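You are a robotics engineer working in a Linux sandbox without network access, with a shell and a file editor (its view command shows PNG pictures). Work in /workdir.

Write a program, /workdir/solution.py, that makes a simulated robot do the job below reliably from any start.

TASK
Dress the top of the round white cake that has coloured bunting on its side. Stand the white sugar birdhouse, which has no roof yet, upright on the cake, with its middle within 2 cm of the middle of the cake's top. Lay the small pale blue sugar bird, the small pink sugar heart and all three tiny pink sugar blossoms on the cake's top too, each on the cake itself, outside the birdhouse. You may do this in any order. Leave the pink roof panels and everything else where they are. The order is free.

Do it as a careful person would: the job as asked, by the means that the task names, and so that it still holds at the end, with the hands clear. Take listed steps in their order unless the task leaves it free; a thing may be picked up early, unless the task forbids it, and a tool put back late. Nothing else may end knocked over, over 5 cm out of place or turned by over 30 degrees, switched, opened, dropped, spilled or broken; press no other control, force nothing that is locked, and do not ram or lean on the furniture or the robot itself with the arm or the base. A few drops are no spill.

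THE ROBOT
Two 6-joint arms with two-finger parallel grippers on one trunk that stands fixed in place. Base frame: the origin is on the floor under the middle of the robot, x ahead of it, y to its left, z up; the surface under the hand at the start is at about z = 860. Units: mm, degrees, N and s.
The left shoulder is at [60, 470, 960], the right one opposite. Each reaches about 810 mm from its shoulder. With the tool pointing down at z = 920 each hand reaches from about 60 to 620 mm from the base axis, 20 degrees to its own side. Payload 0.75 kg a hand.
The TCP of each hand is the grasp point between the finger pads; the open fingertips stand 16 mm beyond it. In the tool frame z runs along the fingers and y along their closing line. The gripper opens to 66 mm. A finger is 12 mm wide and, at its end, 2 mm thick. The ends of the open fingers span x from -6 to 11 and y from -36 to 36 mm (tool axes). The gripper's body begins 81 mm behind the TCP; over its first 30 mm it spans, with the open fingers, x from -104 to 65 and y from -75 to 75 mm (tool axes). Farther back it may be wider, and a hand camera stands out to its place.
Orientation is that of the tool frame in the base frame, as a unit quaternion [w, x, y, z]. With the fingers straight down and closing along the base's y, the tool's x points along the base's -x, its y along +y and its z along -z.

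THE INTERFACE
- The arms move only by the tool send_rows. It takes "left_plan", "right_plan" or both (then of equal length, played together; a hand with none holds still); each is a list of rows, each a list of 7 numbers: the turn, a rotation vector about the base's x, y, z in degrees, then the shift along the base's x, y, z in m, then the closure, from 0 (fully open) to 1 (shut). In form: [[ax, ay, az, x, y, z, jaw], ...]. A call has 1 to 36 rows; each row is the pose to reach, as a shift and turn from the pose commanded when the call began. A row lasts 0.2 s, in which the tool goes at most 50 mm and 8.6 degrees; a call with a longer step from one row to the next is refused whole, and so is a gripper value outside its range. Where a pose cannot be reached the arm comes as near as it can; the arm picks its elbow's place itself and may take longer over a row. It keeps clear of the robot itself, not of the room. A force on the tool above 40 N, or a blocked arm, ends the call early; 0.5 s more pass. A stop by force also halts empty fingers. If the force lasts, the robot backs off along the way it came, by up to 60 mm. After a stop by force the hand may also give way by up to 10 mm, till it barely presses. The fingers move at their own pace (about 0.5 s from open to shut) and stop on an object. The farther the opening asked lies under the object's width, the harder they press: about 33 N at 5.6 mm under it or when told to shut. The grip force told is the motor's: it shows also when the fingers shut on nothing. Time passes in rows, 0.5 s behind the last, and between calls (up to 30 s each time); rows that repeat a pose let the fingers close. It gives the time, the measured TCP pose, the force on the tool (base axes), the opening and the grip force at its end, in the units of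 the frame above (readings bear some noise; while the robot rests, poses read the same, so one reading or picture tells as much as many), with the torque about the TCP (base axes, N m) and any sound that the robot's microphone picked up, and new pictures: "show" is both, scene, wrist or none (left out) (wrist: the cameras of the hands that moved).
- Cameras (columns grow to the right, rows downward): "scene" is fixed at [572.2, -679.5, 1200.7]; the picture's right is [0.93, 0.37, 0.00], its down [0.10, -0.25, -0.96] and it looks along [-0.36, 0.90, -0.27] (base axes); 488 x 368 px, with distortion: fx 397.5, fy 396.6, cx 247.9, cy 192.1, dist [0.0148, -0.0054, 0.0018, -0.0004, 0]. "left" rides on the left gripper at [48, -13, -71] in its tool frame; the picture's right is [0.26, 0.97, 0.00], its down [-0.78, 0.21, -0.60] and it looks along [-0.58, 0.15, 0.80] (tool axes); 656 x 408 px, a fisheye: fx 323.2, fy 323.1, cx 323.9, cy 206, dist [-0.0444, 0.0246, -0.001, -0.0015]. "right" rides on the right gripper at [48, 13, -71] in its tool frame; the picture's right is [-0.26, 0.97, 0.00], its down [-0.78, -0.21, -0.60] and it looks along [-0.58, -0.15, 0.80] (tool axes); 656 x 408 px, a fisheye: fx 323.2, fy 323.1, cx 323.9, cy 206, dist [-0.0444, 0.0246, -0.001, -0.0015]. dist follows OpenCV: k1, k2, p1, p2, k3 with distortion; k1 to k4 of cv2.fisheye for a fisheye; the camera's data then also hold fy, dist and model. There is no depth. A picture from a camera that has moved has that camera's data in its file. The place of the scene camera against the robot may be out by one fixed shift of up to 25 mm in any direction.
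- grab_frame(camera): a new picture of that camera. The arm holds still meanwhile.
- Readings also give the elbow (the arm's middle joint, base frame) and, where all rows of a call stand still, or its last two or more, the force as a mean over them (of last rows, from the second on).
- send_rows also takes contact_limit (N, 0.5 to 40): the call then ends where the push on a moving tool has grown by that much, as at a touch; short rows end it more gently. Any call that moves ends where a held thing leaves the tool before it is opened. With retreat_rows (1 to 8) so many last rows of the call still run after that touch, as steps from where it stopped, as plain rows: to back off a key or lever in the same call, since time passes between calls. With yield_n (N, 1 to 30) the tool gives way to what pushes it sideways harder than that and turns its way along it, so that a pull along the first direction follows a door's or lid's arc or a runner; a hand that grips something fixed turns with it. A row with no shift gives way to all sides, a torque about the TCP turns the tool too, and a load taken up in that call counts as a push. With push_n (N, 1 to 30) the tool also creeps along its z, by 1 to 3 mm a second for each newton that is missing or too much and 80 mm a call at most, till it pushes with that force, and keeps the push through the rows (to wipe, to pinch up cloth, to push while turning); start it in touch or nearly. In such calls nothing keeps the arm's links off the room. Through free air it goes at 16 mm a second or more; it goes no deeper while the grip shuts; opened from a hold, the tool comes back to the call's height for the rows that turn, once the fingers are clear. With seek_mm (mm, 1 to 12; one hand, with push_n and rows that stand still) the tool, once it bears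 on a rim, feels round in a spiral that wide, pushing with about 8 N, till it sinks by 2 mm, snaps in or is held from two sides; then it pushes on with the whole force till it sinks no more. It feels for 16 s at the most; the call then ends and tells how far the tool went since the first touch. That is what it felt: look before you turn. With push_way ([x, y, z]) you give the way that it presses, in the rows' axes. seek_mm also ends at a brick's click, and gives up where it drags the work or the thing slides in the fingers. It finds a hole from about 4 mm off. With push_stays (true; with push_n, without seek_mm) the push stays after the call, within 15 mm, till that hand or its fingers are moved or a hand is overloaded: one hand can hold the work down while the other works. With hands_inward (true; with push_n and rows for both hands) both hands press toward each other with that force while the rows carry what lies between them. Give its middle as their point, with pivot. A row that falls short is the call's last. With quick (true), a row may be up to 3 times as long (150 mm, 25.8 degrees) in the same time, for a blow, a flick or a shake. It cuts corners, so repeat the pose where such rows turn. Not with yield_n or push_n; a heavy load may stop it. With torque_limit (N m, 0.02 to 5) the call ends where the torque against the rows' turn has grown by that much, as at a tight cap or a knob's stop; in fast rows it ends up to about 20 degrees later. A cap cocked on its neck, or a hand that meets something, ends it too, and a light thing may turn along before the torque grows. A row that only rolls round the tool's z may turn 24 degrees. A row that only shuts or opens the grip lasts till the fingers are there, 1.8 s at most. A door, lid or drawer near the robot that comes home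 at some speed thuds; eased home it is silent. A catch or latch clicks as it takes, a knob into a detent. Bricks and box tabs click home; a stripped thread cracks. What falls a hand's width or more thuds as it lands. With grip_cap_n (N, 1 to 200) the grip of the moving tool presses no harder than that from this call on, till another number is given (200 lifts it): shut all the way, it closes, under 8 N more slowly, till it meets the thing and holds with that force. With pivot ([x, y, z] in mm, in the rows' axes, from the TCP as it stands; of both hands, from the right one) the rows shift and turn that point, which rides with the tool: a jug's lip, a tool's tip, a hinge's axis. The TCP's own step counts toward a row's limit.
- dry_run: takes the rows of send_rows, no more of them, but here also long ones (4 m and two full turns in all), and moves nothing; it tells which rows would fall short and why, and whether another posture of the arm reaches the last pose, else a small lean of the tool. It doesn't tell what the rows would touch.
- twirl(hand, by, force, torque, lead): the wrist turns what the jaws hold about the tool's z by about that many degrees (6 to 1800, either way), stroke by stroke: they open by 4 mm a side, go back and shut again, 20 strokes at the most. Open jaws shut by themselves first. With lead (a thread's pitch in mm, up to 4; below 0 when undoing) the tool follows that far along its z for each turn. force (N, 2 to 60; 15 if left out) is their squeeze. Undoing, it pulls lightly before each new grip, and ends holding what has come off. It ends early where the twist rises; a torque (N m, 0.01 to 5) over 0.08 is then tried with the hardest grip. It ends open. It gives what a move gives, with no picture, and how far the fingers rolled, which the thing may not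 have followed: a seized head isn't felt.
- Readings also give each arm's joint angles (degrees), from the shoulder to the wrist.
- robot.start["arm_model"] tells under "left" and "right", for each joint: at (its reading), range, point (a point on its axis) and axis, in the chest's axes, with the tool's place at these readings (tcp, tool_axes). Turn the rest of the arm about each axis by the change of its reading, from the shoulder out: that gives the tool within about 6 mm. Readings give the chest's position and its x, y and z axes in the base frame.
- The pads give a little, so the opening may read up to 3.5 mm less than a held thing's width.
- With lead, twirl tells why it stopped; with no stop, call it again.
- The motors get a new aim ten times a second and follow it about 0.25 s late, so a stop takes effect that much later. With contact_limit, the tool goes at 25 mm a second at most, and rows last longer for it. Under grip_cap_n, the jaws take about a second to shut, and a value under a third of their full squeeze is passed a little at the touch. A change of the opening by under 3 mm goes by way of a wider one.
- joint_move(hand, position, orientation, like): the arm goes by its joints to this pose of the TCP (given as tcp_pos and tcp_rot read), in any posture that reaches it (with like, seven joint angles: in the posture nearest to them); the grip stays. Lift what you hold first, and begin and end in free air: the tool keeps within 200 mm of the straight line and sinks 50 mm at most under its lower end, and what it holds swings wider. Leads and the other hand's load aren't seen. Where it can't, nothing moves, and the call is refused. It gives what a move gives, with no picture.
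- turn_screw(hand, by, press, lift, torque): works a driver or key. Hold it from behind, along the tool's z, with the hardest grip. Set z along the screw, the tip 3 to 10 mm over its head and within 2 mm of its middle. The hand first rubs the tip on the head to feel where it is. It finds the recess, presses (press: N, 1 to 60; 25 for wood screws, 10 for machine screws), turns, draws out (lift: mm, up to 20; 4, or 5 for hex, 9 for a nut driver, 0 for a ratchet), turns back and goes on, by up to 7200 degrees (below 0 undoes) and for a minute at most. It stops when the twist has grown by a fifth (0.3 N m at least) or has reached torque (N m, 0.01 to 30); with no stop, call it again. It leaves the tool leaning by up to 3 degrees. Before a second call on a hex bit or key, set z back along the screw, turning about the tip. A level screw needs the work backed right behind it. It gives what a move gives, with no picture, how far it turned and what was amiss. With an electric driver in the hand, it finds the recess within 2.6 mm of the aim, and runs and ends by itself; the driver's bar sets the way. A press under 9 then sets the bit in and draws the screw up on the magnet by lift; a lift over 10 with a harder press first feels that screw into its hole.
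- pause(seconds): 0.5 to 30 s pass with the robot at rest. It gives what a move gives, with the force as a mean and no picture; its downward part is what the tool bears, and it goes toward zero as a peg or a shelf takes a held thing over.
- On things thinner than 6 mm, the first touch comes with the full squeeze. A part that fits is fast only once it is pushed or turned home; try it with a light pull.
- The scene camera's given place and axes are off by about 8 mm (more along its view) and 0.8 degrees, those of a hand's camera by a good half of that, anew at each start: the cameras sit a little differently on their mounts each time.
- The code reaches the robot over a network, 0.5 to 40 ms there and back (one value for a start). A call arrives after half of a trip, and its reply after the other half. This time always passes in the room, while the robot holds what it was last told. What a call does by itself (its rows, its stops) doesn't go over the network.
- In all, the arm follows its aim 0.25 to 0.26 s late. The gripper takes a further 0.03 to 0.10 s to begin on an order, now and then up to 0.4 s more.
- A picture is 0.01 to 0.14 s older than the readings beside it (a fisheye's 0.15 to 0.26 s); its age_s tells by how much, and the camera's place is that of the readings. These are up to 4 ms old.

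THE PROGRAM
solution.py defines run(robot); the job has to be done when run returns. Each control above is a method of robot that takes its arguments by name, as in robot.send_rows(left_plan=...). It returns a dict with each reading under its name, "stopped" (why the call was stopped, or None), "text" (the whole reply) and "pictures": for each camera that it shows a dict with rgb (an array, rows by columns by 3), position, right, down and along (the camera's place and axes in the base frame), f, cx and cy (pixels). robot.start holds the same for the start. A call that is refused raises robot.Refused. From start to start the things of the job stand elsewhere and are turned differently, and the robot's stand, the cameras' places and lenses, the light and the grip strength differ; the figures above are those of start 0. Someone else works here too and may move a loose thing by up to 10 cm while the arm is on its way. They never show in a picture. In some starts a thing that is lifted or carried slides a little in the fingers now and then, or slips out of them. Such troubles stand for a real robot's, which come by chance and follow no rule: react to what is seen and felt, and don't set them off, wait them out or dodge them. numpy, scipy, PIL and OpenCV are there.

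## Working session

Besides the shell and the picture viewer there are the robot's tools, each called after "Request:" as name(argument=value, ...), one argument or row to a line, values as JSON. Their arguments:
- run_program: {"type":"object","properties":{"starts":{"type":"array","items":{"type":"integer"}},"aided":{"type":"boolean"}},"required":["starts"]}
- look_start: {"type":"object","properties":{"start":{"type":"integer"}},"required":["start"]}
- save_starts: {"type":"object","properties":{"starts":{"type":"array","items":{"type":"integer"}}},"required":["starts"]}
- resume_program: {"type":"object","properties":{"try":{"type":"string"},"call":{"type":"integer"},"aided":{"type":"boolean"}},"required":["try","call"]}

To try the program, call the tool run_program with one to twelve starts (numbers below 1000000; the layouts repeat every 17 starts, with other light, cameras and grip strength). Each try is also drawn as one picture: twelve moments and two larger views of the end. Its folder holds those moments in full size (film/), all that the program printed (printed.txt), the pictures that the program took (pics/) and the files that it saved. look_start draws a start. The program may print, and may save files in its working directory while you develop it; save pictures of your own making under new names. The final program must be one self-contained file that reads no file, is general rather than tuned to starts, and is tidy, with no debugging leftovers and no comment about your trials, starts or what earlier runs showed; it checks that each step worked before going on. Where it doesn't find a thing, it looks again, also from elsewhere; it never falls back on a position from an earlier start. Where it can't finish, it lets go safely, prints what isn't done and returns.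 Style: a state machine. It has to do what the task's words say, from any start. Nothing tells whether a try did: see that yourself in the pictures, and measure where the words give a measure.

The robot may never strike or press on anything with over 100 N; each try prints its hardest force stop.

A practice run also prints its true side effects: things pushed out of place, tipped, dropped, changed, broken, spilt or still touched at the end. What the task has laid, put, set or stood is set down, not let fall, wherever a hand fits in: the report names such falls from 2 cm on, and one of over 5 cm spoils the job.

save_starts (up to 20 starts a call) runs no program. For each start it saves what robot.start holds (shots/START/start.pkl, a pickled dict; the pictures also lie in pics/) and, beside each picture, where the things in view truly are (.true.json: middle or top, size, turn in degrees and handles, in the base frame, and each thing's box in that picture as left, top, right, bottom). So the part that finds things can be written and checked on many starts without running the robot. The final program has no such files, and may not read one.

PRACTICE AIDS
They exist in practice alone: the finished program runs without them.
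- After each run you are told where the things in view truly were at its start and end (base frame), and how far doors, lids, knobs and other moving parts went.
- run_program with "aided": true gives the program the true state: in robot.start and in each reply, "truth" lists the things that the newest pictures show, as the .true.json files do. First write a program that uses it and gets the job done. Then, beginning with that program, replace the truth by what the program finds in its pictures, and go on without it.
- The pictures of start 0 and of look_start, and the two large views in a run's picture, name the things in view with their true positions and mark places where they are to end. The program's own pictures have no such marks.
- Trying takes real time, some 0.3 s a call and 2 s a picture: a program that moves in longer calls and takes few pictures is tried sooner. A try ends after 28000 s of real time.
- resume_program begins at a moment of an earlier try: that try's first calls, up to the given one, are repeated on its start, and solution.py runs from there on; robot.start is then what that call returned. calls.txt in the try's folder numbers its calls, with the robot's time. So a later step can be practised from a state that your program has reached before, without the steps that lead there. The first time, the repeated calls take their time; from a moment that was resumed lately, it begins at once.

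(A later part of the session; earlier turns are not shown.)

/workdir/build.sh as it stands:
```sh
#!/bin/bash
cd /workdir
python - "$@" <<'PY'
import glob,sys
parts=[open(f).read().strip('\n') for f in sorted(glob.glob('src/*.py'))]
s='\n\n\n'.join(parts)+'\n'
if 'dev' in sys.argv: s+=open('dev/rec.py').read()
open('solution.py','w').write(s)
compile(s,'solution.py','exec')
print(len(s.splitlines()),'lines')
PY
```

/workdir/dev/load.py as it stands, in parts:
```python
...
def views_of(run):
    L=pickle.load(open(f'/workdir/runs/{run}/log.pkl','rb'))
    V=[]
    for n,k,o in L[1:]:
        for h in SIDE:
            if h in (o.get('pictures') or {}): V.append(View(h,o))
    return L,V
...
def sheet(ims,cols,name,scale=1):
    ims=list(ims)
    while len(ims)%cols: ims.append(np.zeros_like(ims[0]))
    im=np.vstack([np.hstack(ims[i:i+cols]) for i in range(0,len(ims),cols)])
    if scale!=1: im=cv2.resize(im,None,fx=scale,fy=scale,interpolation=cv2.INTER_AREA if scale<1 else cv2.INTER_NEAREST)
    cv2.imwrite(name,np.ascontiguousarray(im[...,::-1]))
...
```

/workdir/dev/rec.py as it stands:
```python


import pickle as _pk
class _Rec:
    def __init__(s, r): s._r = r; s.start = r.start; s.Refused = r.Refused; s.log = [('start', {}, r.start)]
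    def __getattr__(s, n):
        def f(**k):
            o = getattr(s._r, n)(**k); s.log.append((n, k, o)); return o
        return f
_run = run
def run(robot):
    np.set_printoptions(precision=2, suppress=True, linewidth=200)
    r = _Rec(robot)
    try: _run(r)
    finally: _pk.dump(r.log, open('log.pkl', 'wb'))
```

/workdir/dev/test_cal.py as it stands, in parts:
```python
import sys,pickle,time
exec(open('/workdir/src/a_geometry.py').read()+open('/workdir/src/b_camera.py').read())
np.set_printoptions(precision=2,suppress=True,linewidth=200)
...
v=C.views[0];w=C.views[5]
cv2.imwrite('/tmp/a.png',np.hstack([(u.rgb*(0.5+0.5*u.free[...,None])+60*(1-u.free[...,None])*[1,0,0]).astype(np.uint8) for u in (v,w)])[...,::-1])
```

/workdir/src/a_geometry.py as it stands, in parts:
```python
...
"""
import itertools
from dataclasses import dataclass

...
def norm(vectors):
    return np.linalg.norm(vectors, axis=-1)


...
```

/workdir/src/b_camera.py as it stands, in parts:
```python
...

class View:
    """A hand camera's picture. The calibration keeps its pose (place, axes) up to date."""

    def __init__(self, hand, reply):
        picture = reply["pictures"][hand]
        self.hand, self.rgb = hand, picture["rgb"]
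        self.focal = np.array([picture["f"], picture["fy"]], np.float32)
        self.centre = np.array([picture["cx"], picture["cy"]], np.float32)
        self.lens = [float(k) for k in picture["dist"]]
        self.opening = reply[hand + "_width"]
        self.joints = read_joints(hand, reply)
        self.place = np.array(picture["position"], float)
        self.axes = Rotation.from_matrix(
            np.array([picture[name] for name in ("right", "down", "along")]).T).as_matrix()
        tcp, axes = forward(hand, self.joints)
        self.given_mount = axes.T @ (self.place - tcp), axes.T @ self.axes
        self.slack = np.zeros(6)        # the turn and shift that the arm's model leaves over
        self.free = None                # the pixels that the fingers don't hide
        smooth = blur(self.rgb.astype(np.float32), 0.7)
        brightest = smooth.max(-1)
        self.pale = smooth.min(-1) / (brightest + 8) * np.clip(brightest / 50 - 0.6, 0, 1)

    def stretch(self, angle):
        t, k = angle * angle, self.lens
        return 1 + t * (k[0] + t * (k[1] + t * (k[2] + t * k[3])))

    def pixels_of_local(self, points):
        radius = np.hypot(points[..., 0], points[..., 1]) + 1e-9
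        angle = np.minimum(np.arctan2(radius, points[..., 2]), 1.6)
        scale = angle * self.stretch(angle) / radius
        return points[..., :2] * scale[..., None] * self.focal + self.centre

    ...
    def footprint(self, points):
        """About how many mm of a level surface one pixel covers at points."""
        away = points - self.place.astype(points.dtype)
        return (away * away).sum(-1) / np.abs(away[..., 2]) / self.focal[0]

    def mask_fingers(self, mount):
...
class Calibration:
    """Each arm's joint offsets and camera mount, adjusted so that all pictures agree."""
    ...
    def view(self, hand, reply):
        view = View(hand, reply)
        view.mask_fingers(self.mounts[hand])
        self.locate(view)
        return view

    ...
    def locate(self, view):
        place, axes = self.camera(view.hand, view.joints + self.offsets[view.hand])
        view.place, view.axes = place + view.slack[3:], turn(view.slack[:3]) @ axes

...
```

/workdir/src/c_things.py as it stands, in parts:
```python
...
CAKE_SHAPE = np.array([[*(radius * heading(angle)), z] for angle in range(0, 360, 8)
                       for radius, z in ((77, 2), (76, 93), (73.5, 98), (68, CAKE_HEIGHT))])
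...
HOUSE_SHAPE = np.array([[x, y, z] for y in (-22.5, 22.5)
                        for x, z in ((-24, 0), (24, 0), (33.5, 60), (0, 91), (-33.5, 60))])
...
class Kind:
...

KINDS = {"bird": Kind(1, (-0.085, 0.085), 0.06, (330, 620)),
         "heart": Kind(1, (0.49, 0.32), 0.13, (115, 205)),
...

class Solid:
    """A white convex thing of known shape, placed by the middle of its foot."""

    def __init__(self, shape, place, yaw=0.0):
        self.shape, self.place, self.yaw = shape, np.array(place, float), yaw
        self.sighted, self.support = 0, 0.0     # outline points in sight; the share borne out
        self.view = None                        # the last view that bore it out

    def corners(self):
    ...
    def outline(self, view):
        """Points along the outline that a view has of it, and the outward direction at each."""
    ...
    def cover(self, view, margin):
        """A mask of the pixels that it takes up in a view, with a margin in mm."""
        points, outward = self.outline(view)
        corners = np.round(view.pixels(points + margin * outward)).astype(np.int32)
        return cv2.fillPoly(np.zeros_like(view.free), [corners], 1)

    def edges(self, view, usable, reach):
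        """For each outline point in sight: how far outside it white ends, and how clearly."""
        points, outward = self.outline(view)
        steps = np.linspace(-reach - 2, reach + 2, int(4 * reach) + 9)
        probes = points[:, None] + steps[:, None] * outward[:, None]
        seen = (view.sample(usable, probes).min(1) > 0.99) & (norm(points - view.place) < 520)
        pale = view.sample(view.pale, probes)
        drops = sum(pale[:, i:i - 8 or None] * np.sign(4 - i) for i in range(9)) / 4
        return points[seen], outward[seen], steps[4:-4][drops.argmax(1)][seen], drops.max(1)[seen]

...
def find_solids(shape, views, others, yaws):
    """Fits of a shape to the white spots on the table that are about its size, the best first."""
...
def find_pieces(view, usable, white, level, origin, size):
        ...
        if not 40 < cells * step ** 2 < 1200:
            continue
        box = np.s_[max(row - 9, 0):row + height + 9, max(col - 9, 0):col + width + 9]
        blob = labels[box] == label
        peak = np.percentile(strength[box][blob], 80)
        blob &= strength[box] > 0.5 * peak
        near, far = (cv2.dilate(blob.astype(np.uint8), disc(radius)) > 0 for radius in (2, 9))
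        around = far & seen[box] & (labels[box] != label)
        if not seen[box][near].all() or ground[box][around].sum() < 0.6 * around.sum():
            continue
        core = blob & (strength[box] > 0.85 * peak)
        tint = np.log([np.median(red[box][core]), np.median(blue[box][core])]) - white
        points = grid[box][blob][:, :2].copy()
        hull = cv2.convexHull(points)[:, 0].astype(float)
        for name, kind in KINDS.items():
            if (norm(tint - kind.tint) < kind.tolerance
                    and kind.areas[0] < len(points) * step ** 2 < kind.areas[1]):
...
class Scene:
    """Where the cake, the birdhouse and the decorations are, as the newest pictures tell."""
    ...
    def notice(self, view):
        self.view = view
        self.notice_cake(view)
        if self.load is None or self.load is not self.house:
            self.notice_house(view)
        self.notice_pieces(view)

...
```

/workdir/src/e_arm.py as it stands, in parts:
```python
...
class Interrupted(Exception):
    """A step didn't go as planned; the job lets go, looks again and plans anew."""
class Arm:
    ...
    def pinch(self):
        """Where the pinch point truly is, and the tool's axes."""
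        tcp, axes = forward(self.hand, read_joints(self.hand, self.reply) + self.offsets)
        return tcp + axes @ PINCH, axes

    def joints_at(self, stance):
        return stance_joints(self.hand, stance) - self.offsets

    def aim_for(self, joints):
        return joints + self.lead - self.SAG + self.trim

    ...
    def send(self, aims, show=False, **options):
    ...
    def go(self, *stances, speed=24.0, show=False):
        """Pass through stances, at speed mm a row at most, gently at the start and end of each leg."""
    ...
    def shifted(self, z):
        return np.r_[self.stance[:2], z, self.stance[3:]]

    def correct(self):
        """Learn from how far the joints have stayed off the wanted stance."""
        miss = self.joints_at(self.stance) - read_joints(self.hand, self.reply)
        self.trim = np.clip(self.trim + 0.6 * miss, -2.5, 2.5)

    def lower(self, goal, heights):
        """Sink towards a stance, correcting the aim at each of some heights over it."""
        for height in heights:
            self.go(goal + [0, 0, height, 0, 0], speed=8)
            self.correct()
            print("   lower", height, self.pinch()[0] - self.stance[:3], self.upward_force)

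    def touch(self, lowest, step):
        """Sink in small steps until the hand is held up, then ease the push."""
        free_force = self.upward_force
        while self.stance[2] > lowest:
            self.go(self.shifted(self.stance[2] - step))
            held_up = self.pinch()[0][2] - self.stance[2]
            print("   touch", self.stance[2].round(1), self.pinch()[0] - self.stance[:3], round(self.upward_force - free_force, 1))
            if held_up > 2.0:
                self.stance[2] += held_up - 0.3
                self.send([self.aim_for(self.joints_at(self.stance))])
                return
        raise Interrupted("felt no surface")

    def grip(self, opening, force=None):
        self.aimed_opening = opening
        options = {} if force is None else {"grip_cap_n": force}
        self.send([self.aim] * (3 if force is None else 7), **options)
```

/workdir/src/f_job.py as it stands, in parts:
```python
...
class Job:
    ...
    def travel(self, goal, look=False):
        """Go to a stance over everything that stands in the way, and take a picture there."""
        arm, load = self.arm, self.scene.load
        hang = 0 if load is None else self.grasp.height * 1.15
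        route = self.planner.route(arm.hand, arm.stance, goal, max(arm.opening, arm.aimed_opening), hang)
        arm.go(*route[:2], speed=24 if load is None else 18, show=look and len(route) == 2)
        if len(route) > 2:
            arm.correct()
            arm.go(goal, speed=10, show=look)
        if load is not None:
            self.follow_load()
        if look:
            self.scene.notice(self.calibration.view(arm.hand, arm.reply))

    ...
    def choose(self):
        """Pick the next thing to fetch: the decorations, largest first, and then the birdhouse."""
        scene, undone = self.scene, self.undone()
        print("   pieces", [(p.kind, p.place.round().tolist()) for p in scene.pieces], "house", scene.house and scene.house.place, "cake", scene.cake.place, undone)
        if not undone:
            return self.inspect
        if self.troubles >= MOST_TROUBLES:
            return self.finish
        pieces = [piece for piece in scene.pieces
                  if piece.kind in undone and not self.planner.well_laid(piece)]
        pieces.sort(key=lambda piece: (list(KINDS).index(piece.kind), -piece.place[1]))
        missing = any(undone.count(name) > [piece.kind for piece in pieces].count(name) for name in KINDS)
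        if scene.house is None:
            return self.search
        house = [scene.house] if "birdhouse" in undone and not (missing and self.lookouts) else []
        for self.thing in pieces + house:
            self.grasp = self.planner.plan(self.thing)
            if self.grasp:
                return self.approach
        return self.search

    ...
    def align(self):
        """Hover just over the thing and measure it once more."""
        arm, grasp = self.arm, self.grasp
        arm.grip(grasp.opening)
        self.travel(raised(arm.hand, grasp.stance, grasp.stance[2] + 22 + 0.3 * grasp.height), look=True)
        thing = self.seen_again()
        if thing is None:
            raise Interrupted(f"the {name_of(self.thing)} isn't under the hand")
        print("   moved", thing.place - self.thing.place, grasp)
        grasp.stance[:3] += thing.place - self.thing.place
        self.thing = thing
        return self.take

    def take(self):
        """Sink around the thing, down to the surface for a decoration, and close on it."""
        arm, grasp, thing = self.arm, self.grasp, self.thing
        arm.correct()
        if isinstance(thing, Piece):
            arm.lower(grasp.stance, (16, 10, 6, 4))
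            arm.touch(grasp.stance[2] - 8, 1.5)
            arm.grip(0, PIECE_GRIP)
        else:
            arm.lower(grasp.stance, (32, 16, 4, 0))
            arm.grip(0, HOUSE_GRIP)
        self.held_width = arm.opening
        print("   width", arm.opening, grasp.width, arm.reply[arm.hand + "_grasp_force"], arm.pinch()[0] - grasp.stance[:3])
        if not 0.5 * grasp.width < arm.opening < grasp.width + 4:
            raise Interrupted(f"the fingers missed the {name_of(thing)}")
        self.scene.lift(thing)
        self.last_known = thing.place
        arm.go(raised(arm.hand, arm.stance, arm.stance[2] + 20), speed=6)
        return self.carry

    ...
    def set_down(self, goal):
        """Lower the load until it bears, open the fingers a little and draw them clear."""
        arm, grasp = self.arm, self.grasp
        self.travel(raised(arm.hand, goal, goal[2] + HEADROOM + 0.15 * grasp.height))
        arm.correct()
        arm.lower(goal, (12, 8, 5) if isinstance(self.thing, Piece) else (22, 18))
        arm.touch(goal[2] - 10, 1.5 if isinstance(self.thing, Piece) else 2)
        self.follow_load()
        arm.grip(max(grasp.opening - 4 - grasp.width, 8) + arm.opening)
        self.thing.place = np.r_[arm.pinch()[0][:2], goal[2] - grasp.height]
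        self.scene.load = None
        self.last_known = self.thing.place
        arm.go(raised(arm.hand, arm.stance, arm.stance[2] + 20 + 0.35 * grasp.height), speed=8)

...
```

Request:
run_program(
  starts=[0],
)

```text
start 0: the program ran to its end; ended at 480 s after 207 calls; force stops 0; side effects: none; picture: runs/007_start0/film.png
truly, at the start (base frame, mm): sugar bird middle [503.0, 207.0, 862.0], turned 102.0 degrees; display cake top top [340.0, 0.0, 960.0], turned -90.0 degrees; sugar blossom middle [454.0, -238.0, 862.0], turned 72.0 degrees; sugar blossom middle [373.0, -131.0, 862.0], turned 65.0 degrees; sugar blossom middle [403.0, 236.0, 862.0], turned 31.0 degrees; sugar heart middle [427.0, 162.0, 861.0], turned -27.0 degrees; sugar birdhouse middle [329.0, -240.0, 905.0], turned 0.0 degrees; display cake middle [340.0, 0.0, 910.0], turned -90.0 degrees; kitchen scale tare button middle [524.0, 680.0, 879.0], slid to -0.0 (shut 0.0, open 2.0); dried paste offcut middle [541.0, 624.0, 862.0], turned -55.0 degrees; gum paste ball middle [600.0, 530.0, 884.0]; kitchen scale middle [610.0, 735.0, 869.0], turned -90.0 degrees
truly, at the end (base frame, mm): sugar bird middle [298.0, 28.0, 962.0], turned 125.0 degrees; display cake top top [340.0, 0.0, 960.0], turned -90.0 degrees; sugar blossom middle [454.0, -238.0, 862.0], turned 72.0 degrees; sugar blossom middle [373.0, -131.0, 862.0], turned 65.0 degrees; sugar blossom middle [327.0, 50.0, 962.0], turned 102.0 degrees; sugar heart middle [366.0, 45.0, 961.0], turned 12.0 degrees; sugar birdhouse middle [329.0, -240.0, 905.0], turned 0.0 degrees
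truly, parts that move: kitchen scale tare button slides from 0 (shut) to 2 (open) mm: -0 at the start, -0 to -0 on the way, -0 at the end; plunger button slides from 0 (shut) to 5 (open) mm: -0 at the start, -0 to -0 on the way, -0 at the end; turntable plate turns from 0 (shut) to 360 (open) degrees: -0 at the start, -0 to -0 on the way, -0 at the end
er blossom [ 378. -133.  882.  120.    8.]
choose blossom [ 382. -139. 1027.  120.    8.]
   pieces [('blossom', [457.0, -239.0, 860.0]), ('bird', [306.0, 26.0, 960.0]), ('heart', [370.0, 45.0, 960.0]), ('blossom', [331.0, 48.0, 960.0]), ('blossom', [379.0, -132.0, 860.0])] house [ 334.15 -243.55  860.  ] cake [345.74  -0.22 860.  ] ['blossom', 'blossom', 'birdhouse']
approach blossom [ 382. -139. 1027.  120.    8.]
align blossom [ 384. -148.  977.  110.    8.]
align: the blossom isn't under the hand
recover blossom [ 378. -133.  882.   90.    0.]
choose blossom [ 378. -133. 1027.   90.    0.]
   pieces [('blossom', [457.0, -239.0, 860.0]), ('bird', [306.0, 26.0, 960.0]), ('heart', [370.0, 45.0, 960.0]), ('blossom', [331.0, 48.0, 960.0]), ('blossom', [378.0, -132.0, 860.0])] house [ 334.15 -243.55  860.  ] cake [345.84  -1.3  860.  ] ['blossom', 'blossom', 'birdhouse']
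approach blossom [ 378. -133. 1027.   90.    0.]
align blossom [ 384. -148.  977.  110.    8.]
align: the blossom isn't under the hand
recover blossom [ 378. -133.  882.   90.    0.]
choose blossom [ 378. -133. 1027.   90.    0.]
   pieces [('blossom', [457.0, -239.0, 860.0]), ('bird', [306.0, 26.0, 960.0]), ('heart', [370.0, 45.0, 960.0]), ('blossom', [331.0, 48.0, 960.0]), ('blossom', [378.0, -132.0, 860.0])] house [ 334.15 -243.55  860.  ] cake [345.59  -1.08 860.  ] ['blossom', 'blossom', 'birdhouse']
approach blossom [ 378. -133. 1027.   90.    0.]
align blossom [ 386. -147.  977.  120.    8.]
align: the blossom isn't under the hand
recover blossom [ 379. -133.  882.  110.    8.]
choose blossom [ 381. -139. 1027.  110.    8.]
   pieces [('blossom', [457.0, -239.0, 860.0]), ('bird', [306.0, 26.0, 960.0]), ('heart', [370.0, 45.0, 960.0]), ('blossom', [331.0, 48.0, 960.0]), ('blossom', [379.0, -132.0, 860.0])] house [ 334.15 -243.55  860.  ] cake [345.88  -0.38 860.  ] ['blossom', 'blossom', 'birdhouse']
approach blossom [ 381. -139. 1027.  110.    8.]
align blossom [ 384. -148.  977.  110.    8.]
align: the blossom isn't under the hand
recover blossom [ 378. -133.  882.   90.    0.]
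choose blossom [ 378. -133. 1027.   90.    0.]
   pieces [('blossom', [457.0, -239.0, 860.0]), ('bird', [306.0, 26.0, 960.0]), ('heart', [370.0, 45.0, 960.0]), ('blossom', [331.0, 48.0, 960.0]), ('blossom', [378.0, -132.0, 860.0])] house [ 334.15 -243.55  860.  ] cake [345.9   -0.51 860.  ] ['blossom', 'blossom', 'birdhouse']
finish blossom [ 378. -133. 1027.   90.    0.]
Not done: blossom, blossom, birdhouse
```

```bash
cd /workdir; head -120 runs/007_start0/printed.txt | grep -v "^ *\[" | cut -c1-200 | head -100; cat > /tmp/v.py <<'EOF'
exec(open('/workdir/dev/load.py').read())
L,V=views_of(sys.argv[1])
idx=eval(sys.argv[2]);print(len(V))
ims=[]
for i in idx:
    im=V[i].rgb.copy();cv2.putText(im,str(i),(5,25),0,0.8,(255,255,0),2);ims.append(im)
sheet(ims,int(sys.argv[3]) if len(sys.argv)>3 else 3,'/tmp/a.png',float(sys.argv[4]) if len(sys.argv)>4 else 0.8)
EOF
python /tmp/v.py 007_start0 "[10,11,12,13,15,19,21,22,23]"
```

```text
survey None None
agreement [np.int64(435), np.int64(313)] {'left': array([ 0.97, -0.21,  0.23, -2.74, -1.27,  0.61]), 'right': array([-0.83, -0.31,  0.32,  2.01, -1.2 , -0.42])}
choose None None
   pieces [('blossom', [407.0, 236.0, 860.0]), ('bird', [509.0, 205.0, 860.0]), ('heart', [431.0, 161.0, 860.0]), ('blossom', [457.0, -239.0, 860.0]), ('blossom', [376.0, -132.0, 860.0])] house [ 333.
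approach bird None
align bird [ 510.  205.  977. -120.    0.]
   moved [-0.51 -0.18  0.  ] Grasp(hand='left', stance=array([ 511.28,  204.72,  860.  , -120.  ,    0.  ]), height=np.float64(0.0), width=np.float64(18.374070667461034), opening=np.float64(32.3740706
take bird [ 511.  205.  882. -120.    0.]
   lower 16 [-0.74  0.4  -3.41] 5.1
   lower 10 [-0.07 -0.31  1.31] 5.5
   lower 6 [-0.21 -0.43  1.63] 5.4
   lower 4 [-0.28  0.1   1.33] 5.5
   touch 862.5 [ 0.11 -0.26 -0.38] 0.2
   touch 861.0 [-0.19 -0.35 -0.98] -0.1
   touch 859.5 [ 0.01 -0.35  0.52] 5.1
   touch 858.0 [ 0.26 -0.44  1.93] 7.8
   touch 856.5 [ 0.26 -0.45  3.53] 9.6
   width 17.1 18.374070667461034 7.9 [-0.78  0.27 -0.08]
carry bird [ 511.  205.  880. -120.    0.]
lay bird [ 308.   27.  977. -100.    0.]
   lay [ 307.66   26.68  960.   -100.      0.  ] 17.1
   lower 12 [-0.65 -0.17 -1.98] 7.1
   lower 8 [-0.53 -0.2   0.32] 6.0
   lower 5 [-0.66 -0.27  0.22] 5.3
   touch 963.5 [-0.77  0.03 -0.78] 0.3
   touch 962.0 [-0.77 -0.07 -0.58] 0.6
   touch 960.5 [-0.66  0.11  0.22] 7.2
   touch 959.0 [-0.65  0.01  1.72] 6.1
   touch 957.5 [-0.58  0.02  3.2 ] 8.4
verify bird [ 308.   27.  980. -100.    0.]
choose bird [ 308.   27. 1020. -100.    0.]
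   pieces [('blossom', [457.0, -239.0, 860.0]), ('blossom', [376.0, -132.0, 860.0]), ('blossom', [409.0, 235.0, 860.0]), ('heart', [434.0, 164.0, 860.0]), ('bird', [306.0, 26.0, 960.0])] house [ 334.1
approach heart [ 308.   27. 1020. -100.    0.]
align heart [433. 163. 977. -40.   0.]
   moved [-0.84 -0.82  0.  ] Grasp(hand='left', stance=array([430.97, 162.26, 860.  , -40.  ,   0.  ]), height=np.float64(0.0), width=np.float64(12.820368590448085), opening=np.float64(26.820368590448
take heart [431. 162. 882. -40.   0.]
   lower 16 [-0.6  -0.26  0.42] 5.3
   lower 10 [-0.34 -0.52  0.62] 5.3
   lower 6 [-0.44 -0.59 -0.07] 6.0
   lower 4 [-0.29 -0.13 -1.09] 5.8
   touch 862.5 [-0.06  0.08 -0.4 ] 0.2
   touch 861.0 [-0.17  0.09 -0.49] -0.5
   touch 859.5 [-0.17  0.1   0.72] 2.7
   touch 858.0 [-0.07  0.1   2.22] 5.0
   width 13.3 12.820368590448085 7.9 [ 1.24  1.46 -0.07]
carry heart [430. 161. 880. -40.   0.]
lay heart [371.  44. 977.   0.   0.]
   lay [370.53  43.78 960.     0.     0.  ] 13.3
   lower 12 [ 0.41 -0.39 -5.2 ] 5.2
   lower 8 [-0.49  0.74 -6.33] 5.6
   lower 5 [-0.52  0.34 -4.56] 5.1
   touch 963.5 [-1.04 -0.02 -2.9 ] -4.2
   touch 962.0 [-1.25  0.19 -1.11] -3.3
   touch 960.5 [-1.02  0.47  0.19] -0.3
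   touch 959.0 [-0.92  0.13  1.51] 0.1
   touch 957.5 [-1.09  0.23  3.03] 0.3
verify heart [371.  44. 980.   0.   0.]
choose heart [ 362.   56. 1020.    0.    0.]
   pieces [('blossom', [457.0, -239.0, 860.0]), ('blossom', [376.0, -132.0, 860.0]), ('blossom', [409.0, 235.0, 860.0]), ('bird', [306.0, 26.0, 960.0]), ('heart', [370.0, 45.0, 960.0])] house [ 334.15
approach blossom [ 362.   56. 1020.    0.    0.]
align blossom [409. 235. 977. -30.   0.]
   moved [-0.64 -0.64  0.  ] Grasp(hand='left', stance=array([406.21, 235.22, 860.  , -30.  ,   0.  ]), height=np.float64(0.0), width=np.float64(10.774608105989703), opening=np.float64(24.774608105989
take blossom [406. 235. 882. -30.   0.]
   lower 16 [-1.31 -0.47  1.73] 6.3
   lower 10 [-0.32 -0.53  0.05] 5.1
   lower 6 [ 0.65  0.48 -0.28] 5.3
   lower 4 [ 0.89  1.62 -0.53] 5.1
   touch 862.5 [ 0.34  0.94 -1.41] -3.3
64
```

View /tmp/a.png

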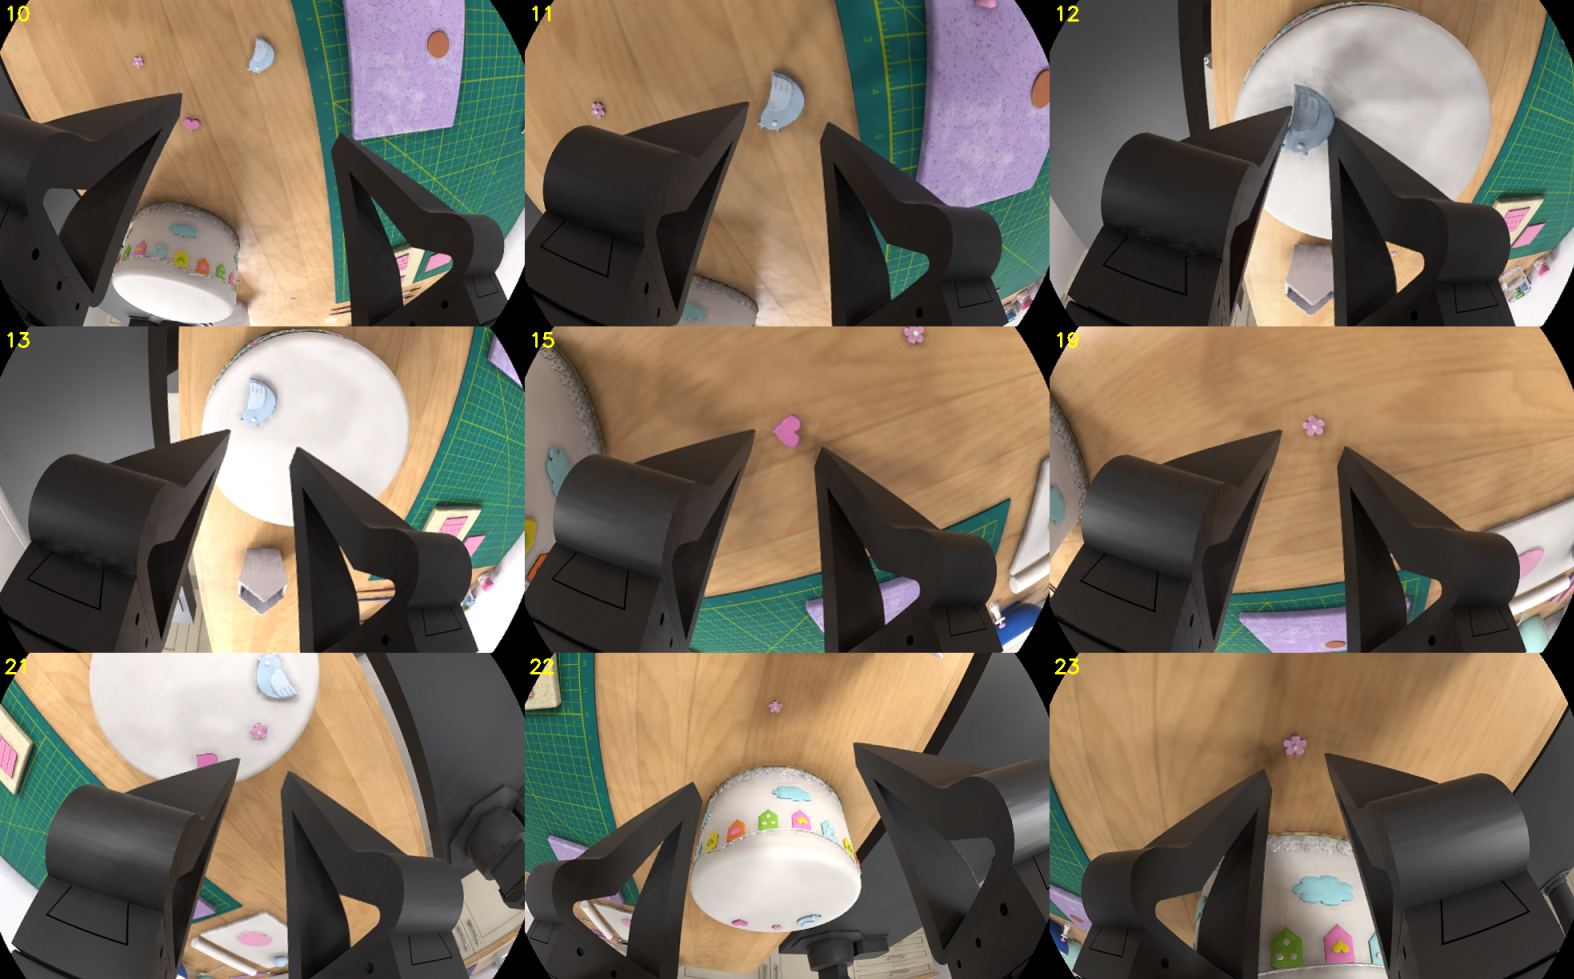

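```bash
cd /workdir; cat >> dev/load.py <<'EOF'
def replay(run):
    L,V=views_of(run);f=f'/tmp/cal_{run}.pkl'
    if os.path.exists(f):
        C=Calibration.__new__(Calibration);C.offsets,C.mounts,sl=pickle.load(open(f,'rb'))
        for v,s in zip(V,sl): v.slack=s
    else:
        C=Calibration(V[:10]);pickle.dump((C.offsets,C.mounts,[v.slack for v in V[:10]]),open(f,'wb'))
    for v in V: v.mask_fingers(C.mounts[v.hand]);C.locate(v)
    return L,V,C
EOF
cat > /tmp/t8.py <<'EOF'
exec(open('/workdir/dev/load.py').read())
L,V,C=replay('007_start0')
h=Solid(HOUSE_SHAPE,[334,-243,860]);c=Solid(CAKE_SHAPE,[345,0,860])
print([(round(float(h.cover(v,2).mean()),2),round(float(c.cover(v,2).mean()),2)) for v in V[20:26]])
t=time.time();c.cover(V[21],2);print(time.time()-t)
EOF
python /tmp/t8.py
python - <<'EOF'
s=open('/workdir/src/b_camera.py').read()
s=s.replace('''class View:
''','''def stretch(angle, lens):
    """The fisheye's distortion at an angle from its axis."""
    t = angle * angle
    return 1 + t * (lens[0] + t * (lens[1] + t * (lens[2] + t * lens[3])))


@functools.cache
def pixel_rays(shape, focal, centre, lens):
    """The direction of every pixel, in the camera's axes."""
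    flat = (np.moveaxis(np.indices(shape)[::-1], 0, -1) - centre) / focal
    radius = angle = norm(flat)[..., None] + 1e-9
    for _ in range(6):
        angle = radius / stretch(angle, lens)
    return np.concatenate([np.sin(angle) * flat / radius, np.cos(angle)], -1).astype(np.float32)


class View:
''')
s=s.replace('''    def stretch(self, angle):
        t, k = angle * angle, self.lens
        return 1 + t * (k[0] + t * (k[1] + t * (k[2] + t * k[3])))

''','')
s=s.replace("self.stretch(angle)","stretch(angle, self.lens)")
s=s.replace("""        self.lens = [float(k) for k in picture["dist"]]
""","""        self.lens = tuple(map(float, picture["dist"]))
        self.rays = pixel_rays(self.rgb.shape[:2], tuple(self.focal), tuple(self.centre), self.lens)
""")
open('/workdir/src/b_camera.py','w').write(s)
s=open('/workdir/src/a_geometry.py').read()
s=s.replace("import itertools\n","import functools\nimport itertools\n")
open('/workdir/src/a_geometry.py','w').write(s)
s=open('/workdir/src/c_things.py').read()
a=s.index("        points, outward = self.outline(view)\n        corners = np.round");b=s.index("    def edges(")
s=s[:a]+'''        points, outward = self.outline(view)
        outward, first = np.unique(outward, axis=0, return_index=True)
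        limits = margin / norm(points[first] - view.place)
        inside = np.ones(view.free.shape, bool)
        for normal, limit in zip((outward @ view.axes).astype(np.float32), limits):
            inside &= view.rays @ normal < limit
        return inside.astype(np.float32)

'''+s[b:]
open('/workdir/src/c_things.py','w').write(s)
EOF
python /tmp/t8.py
```

```text
[(0.0, 0.26), (0.0, 0.16), (0.0, 0.14), (0.0, 0.16), (0.0, 0.12), (0.0, 0.14)]
0.0006227493286132812
[(0.0, 0.25), (0.0, 0.16), (0.0, 0.14), (0.0, 0.16), (0.0, 0.12), (0.0, 0.14)]
0.02519822120666504
```

```bash
cd /workdir; cat > dev/trace.py <<'EOF'
exec(open('/workdir/dev/load.py').read())
src=open('/workdir/src/c_things.py').read()
src=src.replace("        if not seen[box][near].all()","        DBG.append(dict(at=grid[box][blob].mean(0),area=blob.sum()*step**2,peak=peak,whole=seen[box][near].all(),ground=ground[box][around].mean(),tint=np.log([np.median(c[box][blob & (strength[box] > 0.85 * peak)]) for c in (red,blue)])-white,fp=view.footprint(grid[box][blob].mean(0))))\n        if not seen[box][near].all()")
DBG=[];exec(src)
def show(d): return '%s A%.0f pk%.2f whole%d gr%.2f tint%s fp%.1f'%(d['at'].round(),d['area'],d['peak'],d['whole'],d['ground'],d['tint'],d['fp'])
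EOF
cat > /tmp/t8.py <<'EOF'
exec(open('/workdir/dev/trace.py').read())
L,V,C=replay('007_start0')
S=Scene(find_solids(CAKE_SHAPE,V[:10],[],(0,))[0],V[:10])
for i in (11,13,15,17,19,21,22,23,26):
    DBG.clear();S.notice(V[i])
    for d in DBG:
        if d['fp']<1.2 and d['at'][0]<540: print(i,show(d))
EOF
python /tmp/t8.py
```

```text
11 [510. 205. 863.] A422 pk0.37 whole1 gr1.00 tint[-0.1  0.1] fp0.4
13 [220. -11. 863.] A983 pk0.22 whole0 gr0.46 tint[-0.    0.01] fp0.9
13 [306.  26. 963.] A400 pk0.15 whole1 gr1.00 tint[-0.12  0.1 ] fp0.5
15 [407. 234. 863.] A74 pk0.47 whole0 gr1.00 tint[0.29 0.17] fp0.4
15 [431. 162. 863.] A147 pk0.70 whole1 gr1.00 tint[0.52 0.36] fp0.4
17 [370.  45. 963.] A138 pk0.79 whole1 gr1.00 tint[0.51 0.35] fp0.5
19 [307. 129. 863.] A207 pk0.14 whole0 gr1.00 tint[ 0.14 -0.15] fp0.8
19 [406. 235. 863.] A85 pk0.47 whole1 gr1.00 tint[0.28 0.16] fp0.4
21 [305.  25. 963.] A394 pk0.14 whole0 gr1.00 tint[-0.11  0.09] fp0.5
21 [331.  48. 963.] A74 pk0.35 whole1 gr1.00 tint[0.26 0.16] fp0.5
21 [368.  42. 963.] A68 pk0.80 whole0 gr1.00 tint[0.51 0.35] fp0.6
22 [ 378. -132.  863.] A86 pk0.46 whole1 gr1.00 tint[0.27 0.15] fp0.7
23 [ 378. -133.  863.] A84 pk0.48 whole1 gr1.00 tint[0.29 0.17] fp0.4
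26 [ 377. -133.  863.] A83 pk0.48 whole1 gr1.00 tint[0.29 0.17] fp0.4
```

```bash
cd /workdir; python - <<'EOF'
s=open('/workdir/src/c_things.py').read()
a=s.index('KINDS = {');b=s.index('class Solid')
s=s[:a]+'''KINDS = {"bird": Kind(1, (-0.10, 0.09), 0.07, (310, 620)),
         "heart": Kind(1, (0.50, 0.33), 0.16, (105, 205)),
         "blossom": Kind(3, (0.25, 0.13), 0.13, (50, 130))}


'''+s[b:]
open('/workdir/src/c_things.py','w').write(s)
s=open('/workdir/src/e_arm.py').read()
a=s.index('    def touch(');b=s.index('    def grip(')
s=s[:a]+'''    def touch(self, lowest, step):
        """Sink in small steps until two of them bring the hand no lower, then ease the push."""
        heights = [self.pinch()[0][2]]
        while heights[-1] > lowest and self.stance[2] > lowest - 8:
            self.go(self.shifted(self.stance[2] - step))
            heights.append(self.pinch()[0][2])
            print("   touch", self.stance[2].round(1), self.pinch()[0] - self.stance[:3], self.upward_force)
            if len(heights) > 2 and heights[-3] - heights[-1] < 0.4 * step:
                self.stance[2] += 1.7 * step
                self.send([self.aim_for(self.joints_at(self.stance))])
                return
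        raise Interrupted("no surface was felt")

'''+s[b:]
open('/workdir/src/e_arm.py','w').write(s)
s=open('/workdir/src/f_job.py').read()
s=s.replace("""            arm.correct()
            arm.go(goal, speed=10, show=look)""","""            arm.go(goal, speed=10, show=look)""")
s=s.replace("""        arm.correct()
        arm.lower(goal, (12, 8, 5) if""","""        arm.lower(goal, (9, 6) if""").replace("else (22, 18))","else (19, 16))")
s=s.replace("arm.lower(grasp.stance, (16, 10, 6, 4))","arm.lower(grasp.stance, (14, 9, 6, 3.5))").replace("""        arm.correct()
        if isinstance(thing, Piece):""","""        if isinstance(thing, Piece):""")
s=s.replace("""print("   moved", thing.place - self.thing.place, grasp)""","""print("   moved", thing.place - self.thing.place, grasp.stance, round(grasp.cost, 1))""")
s=s.replace("""scene.cake.place, undone)""","""scene.cake.place)""")
open('/workdir/src/f_job.py','w').write(s)
EOF
cat >> dev/rec.py <<'EOF'
    print('.\n'*1200, end='')
EOF
./build.sh dev
```

```text
1351 lines
```

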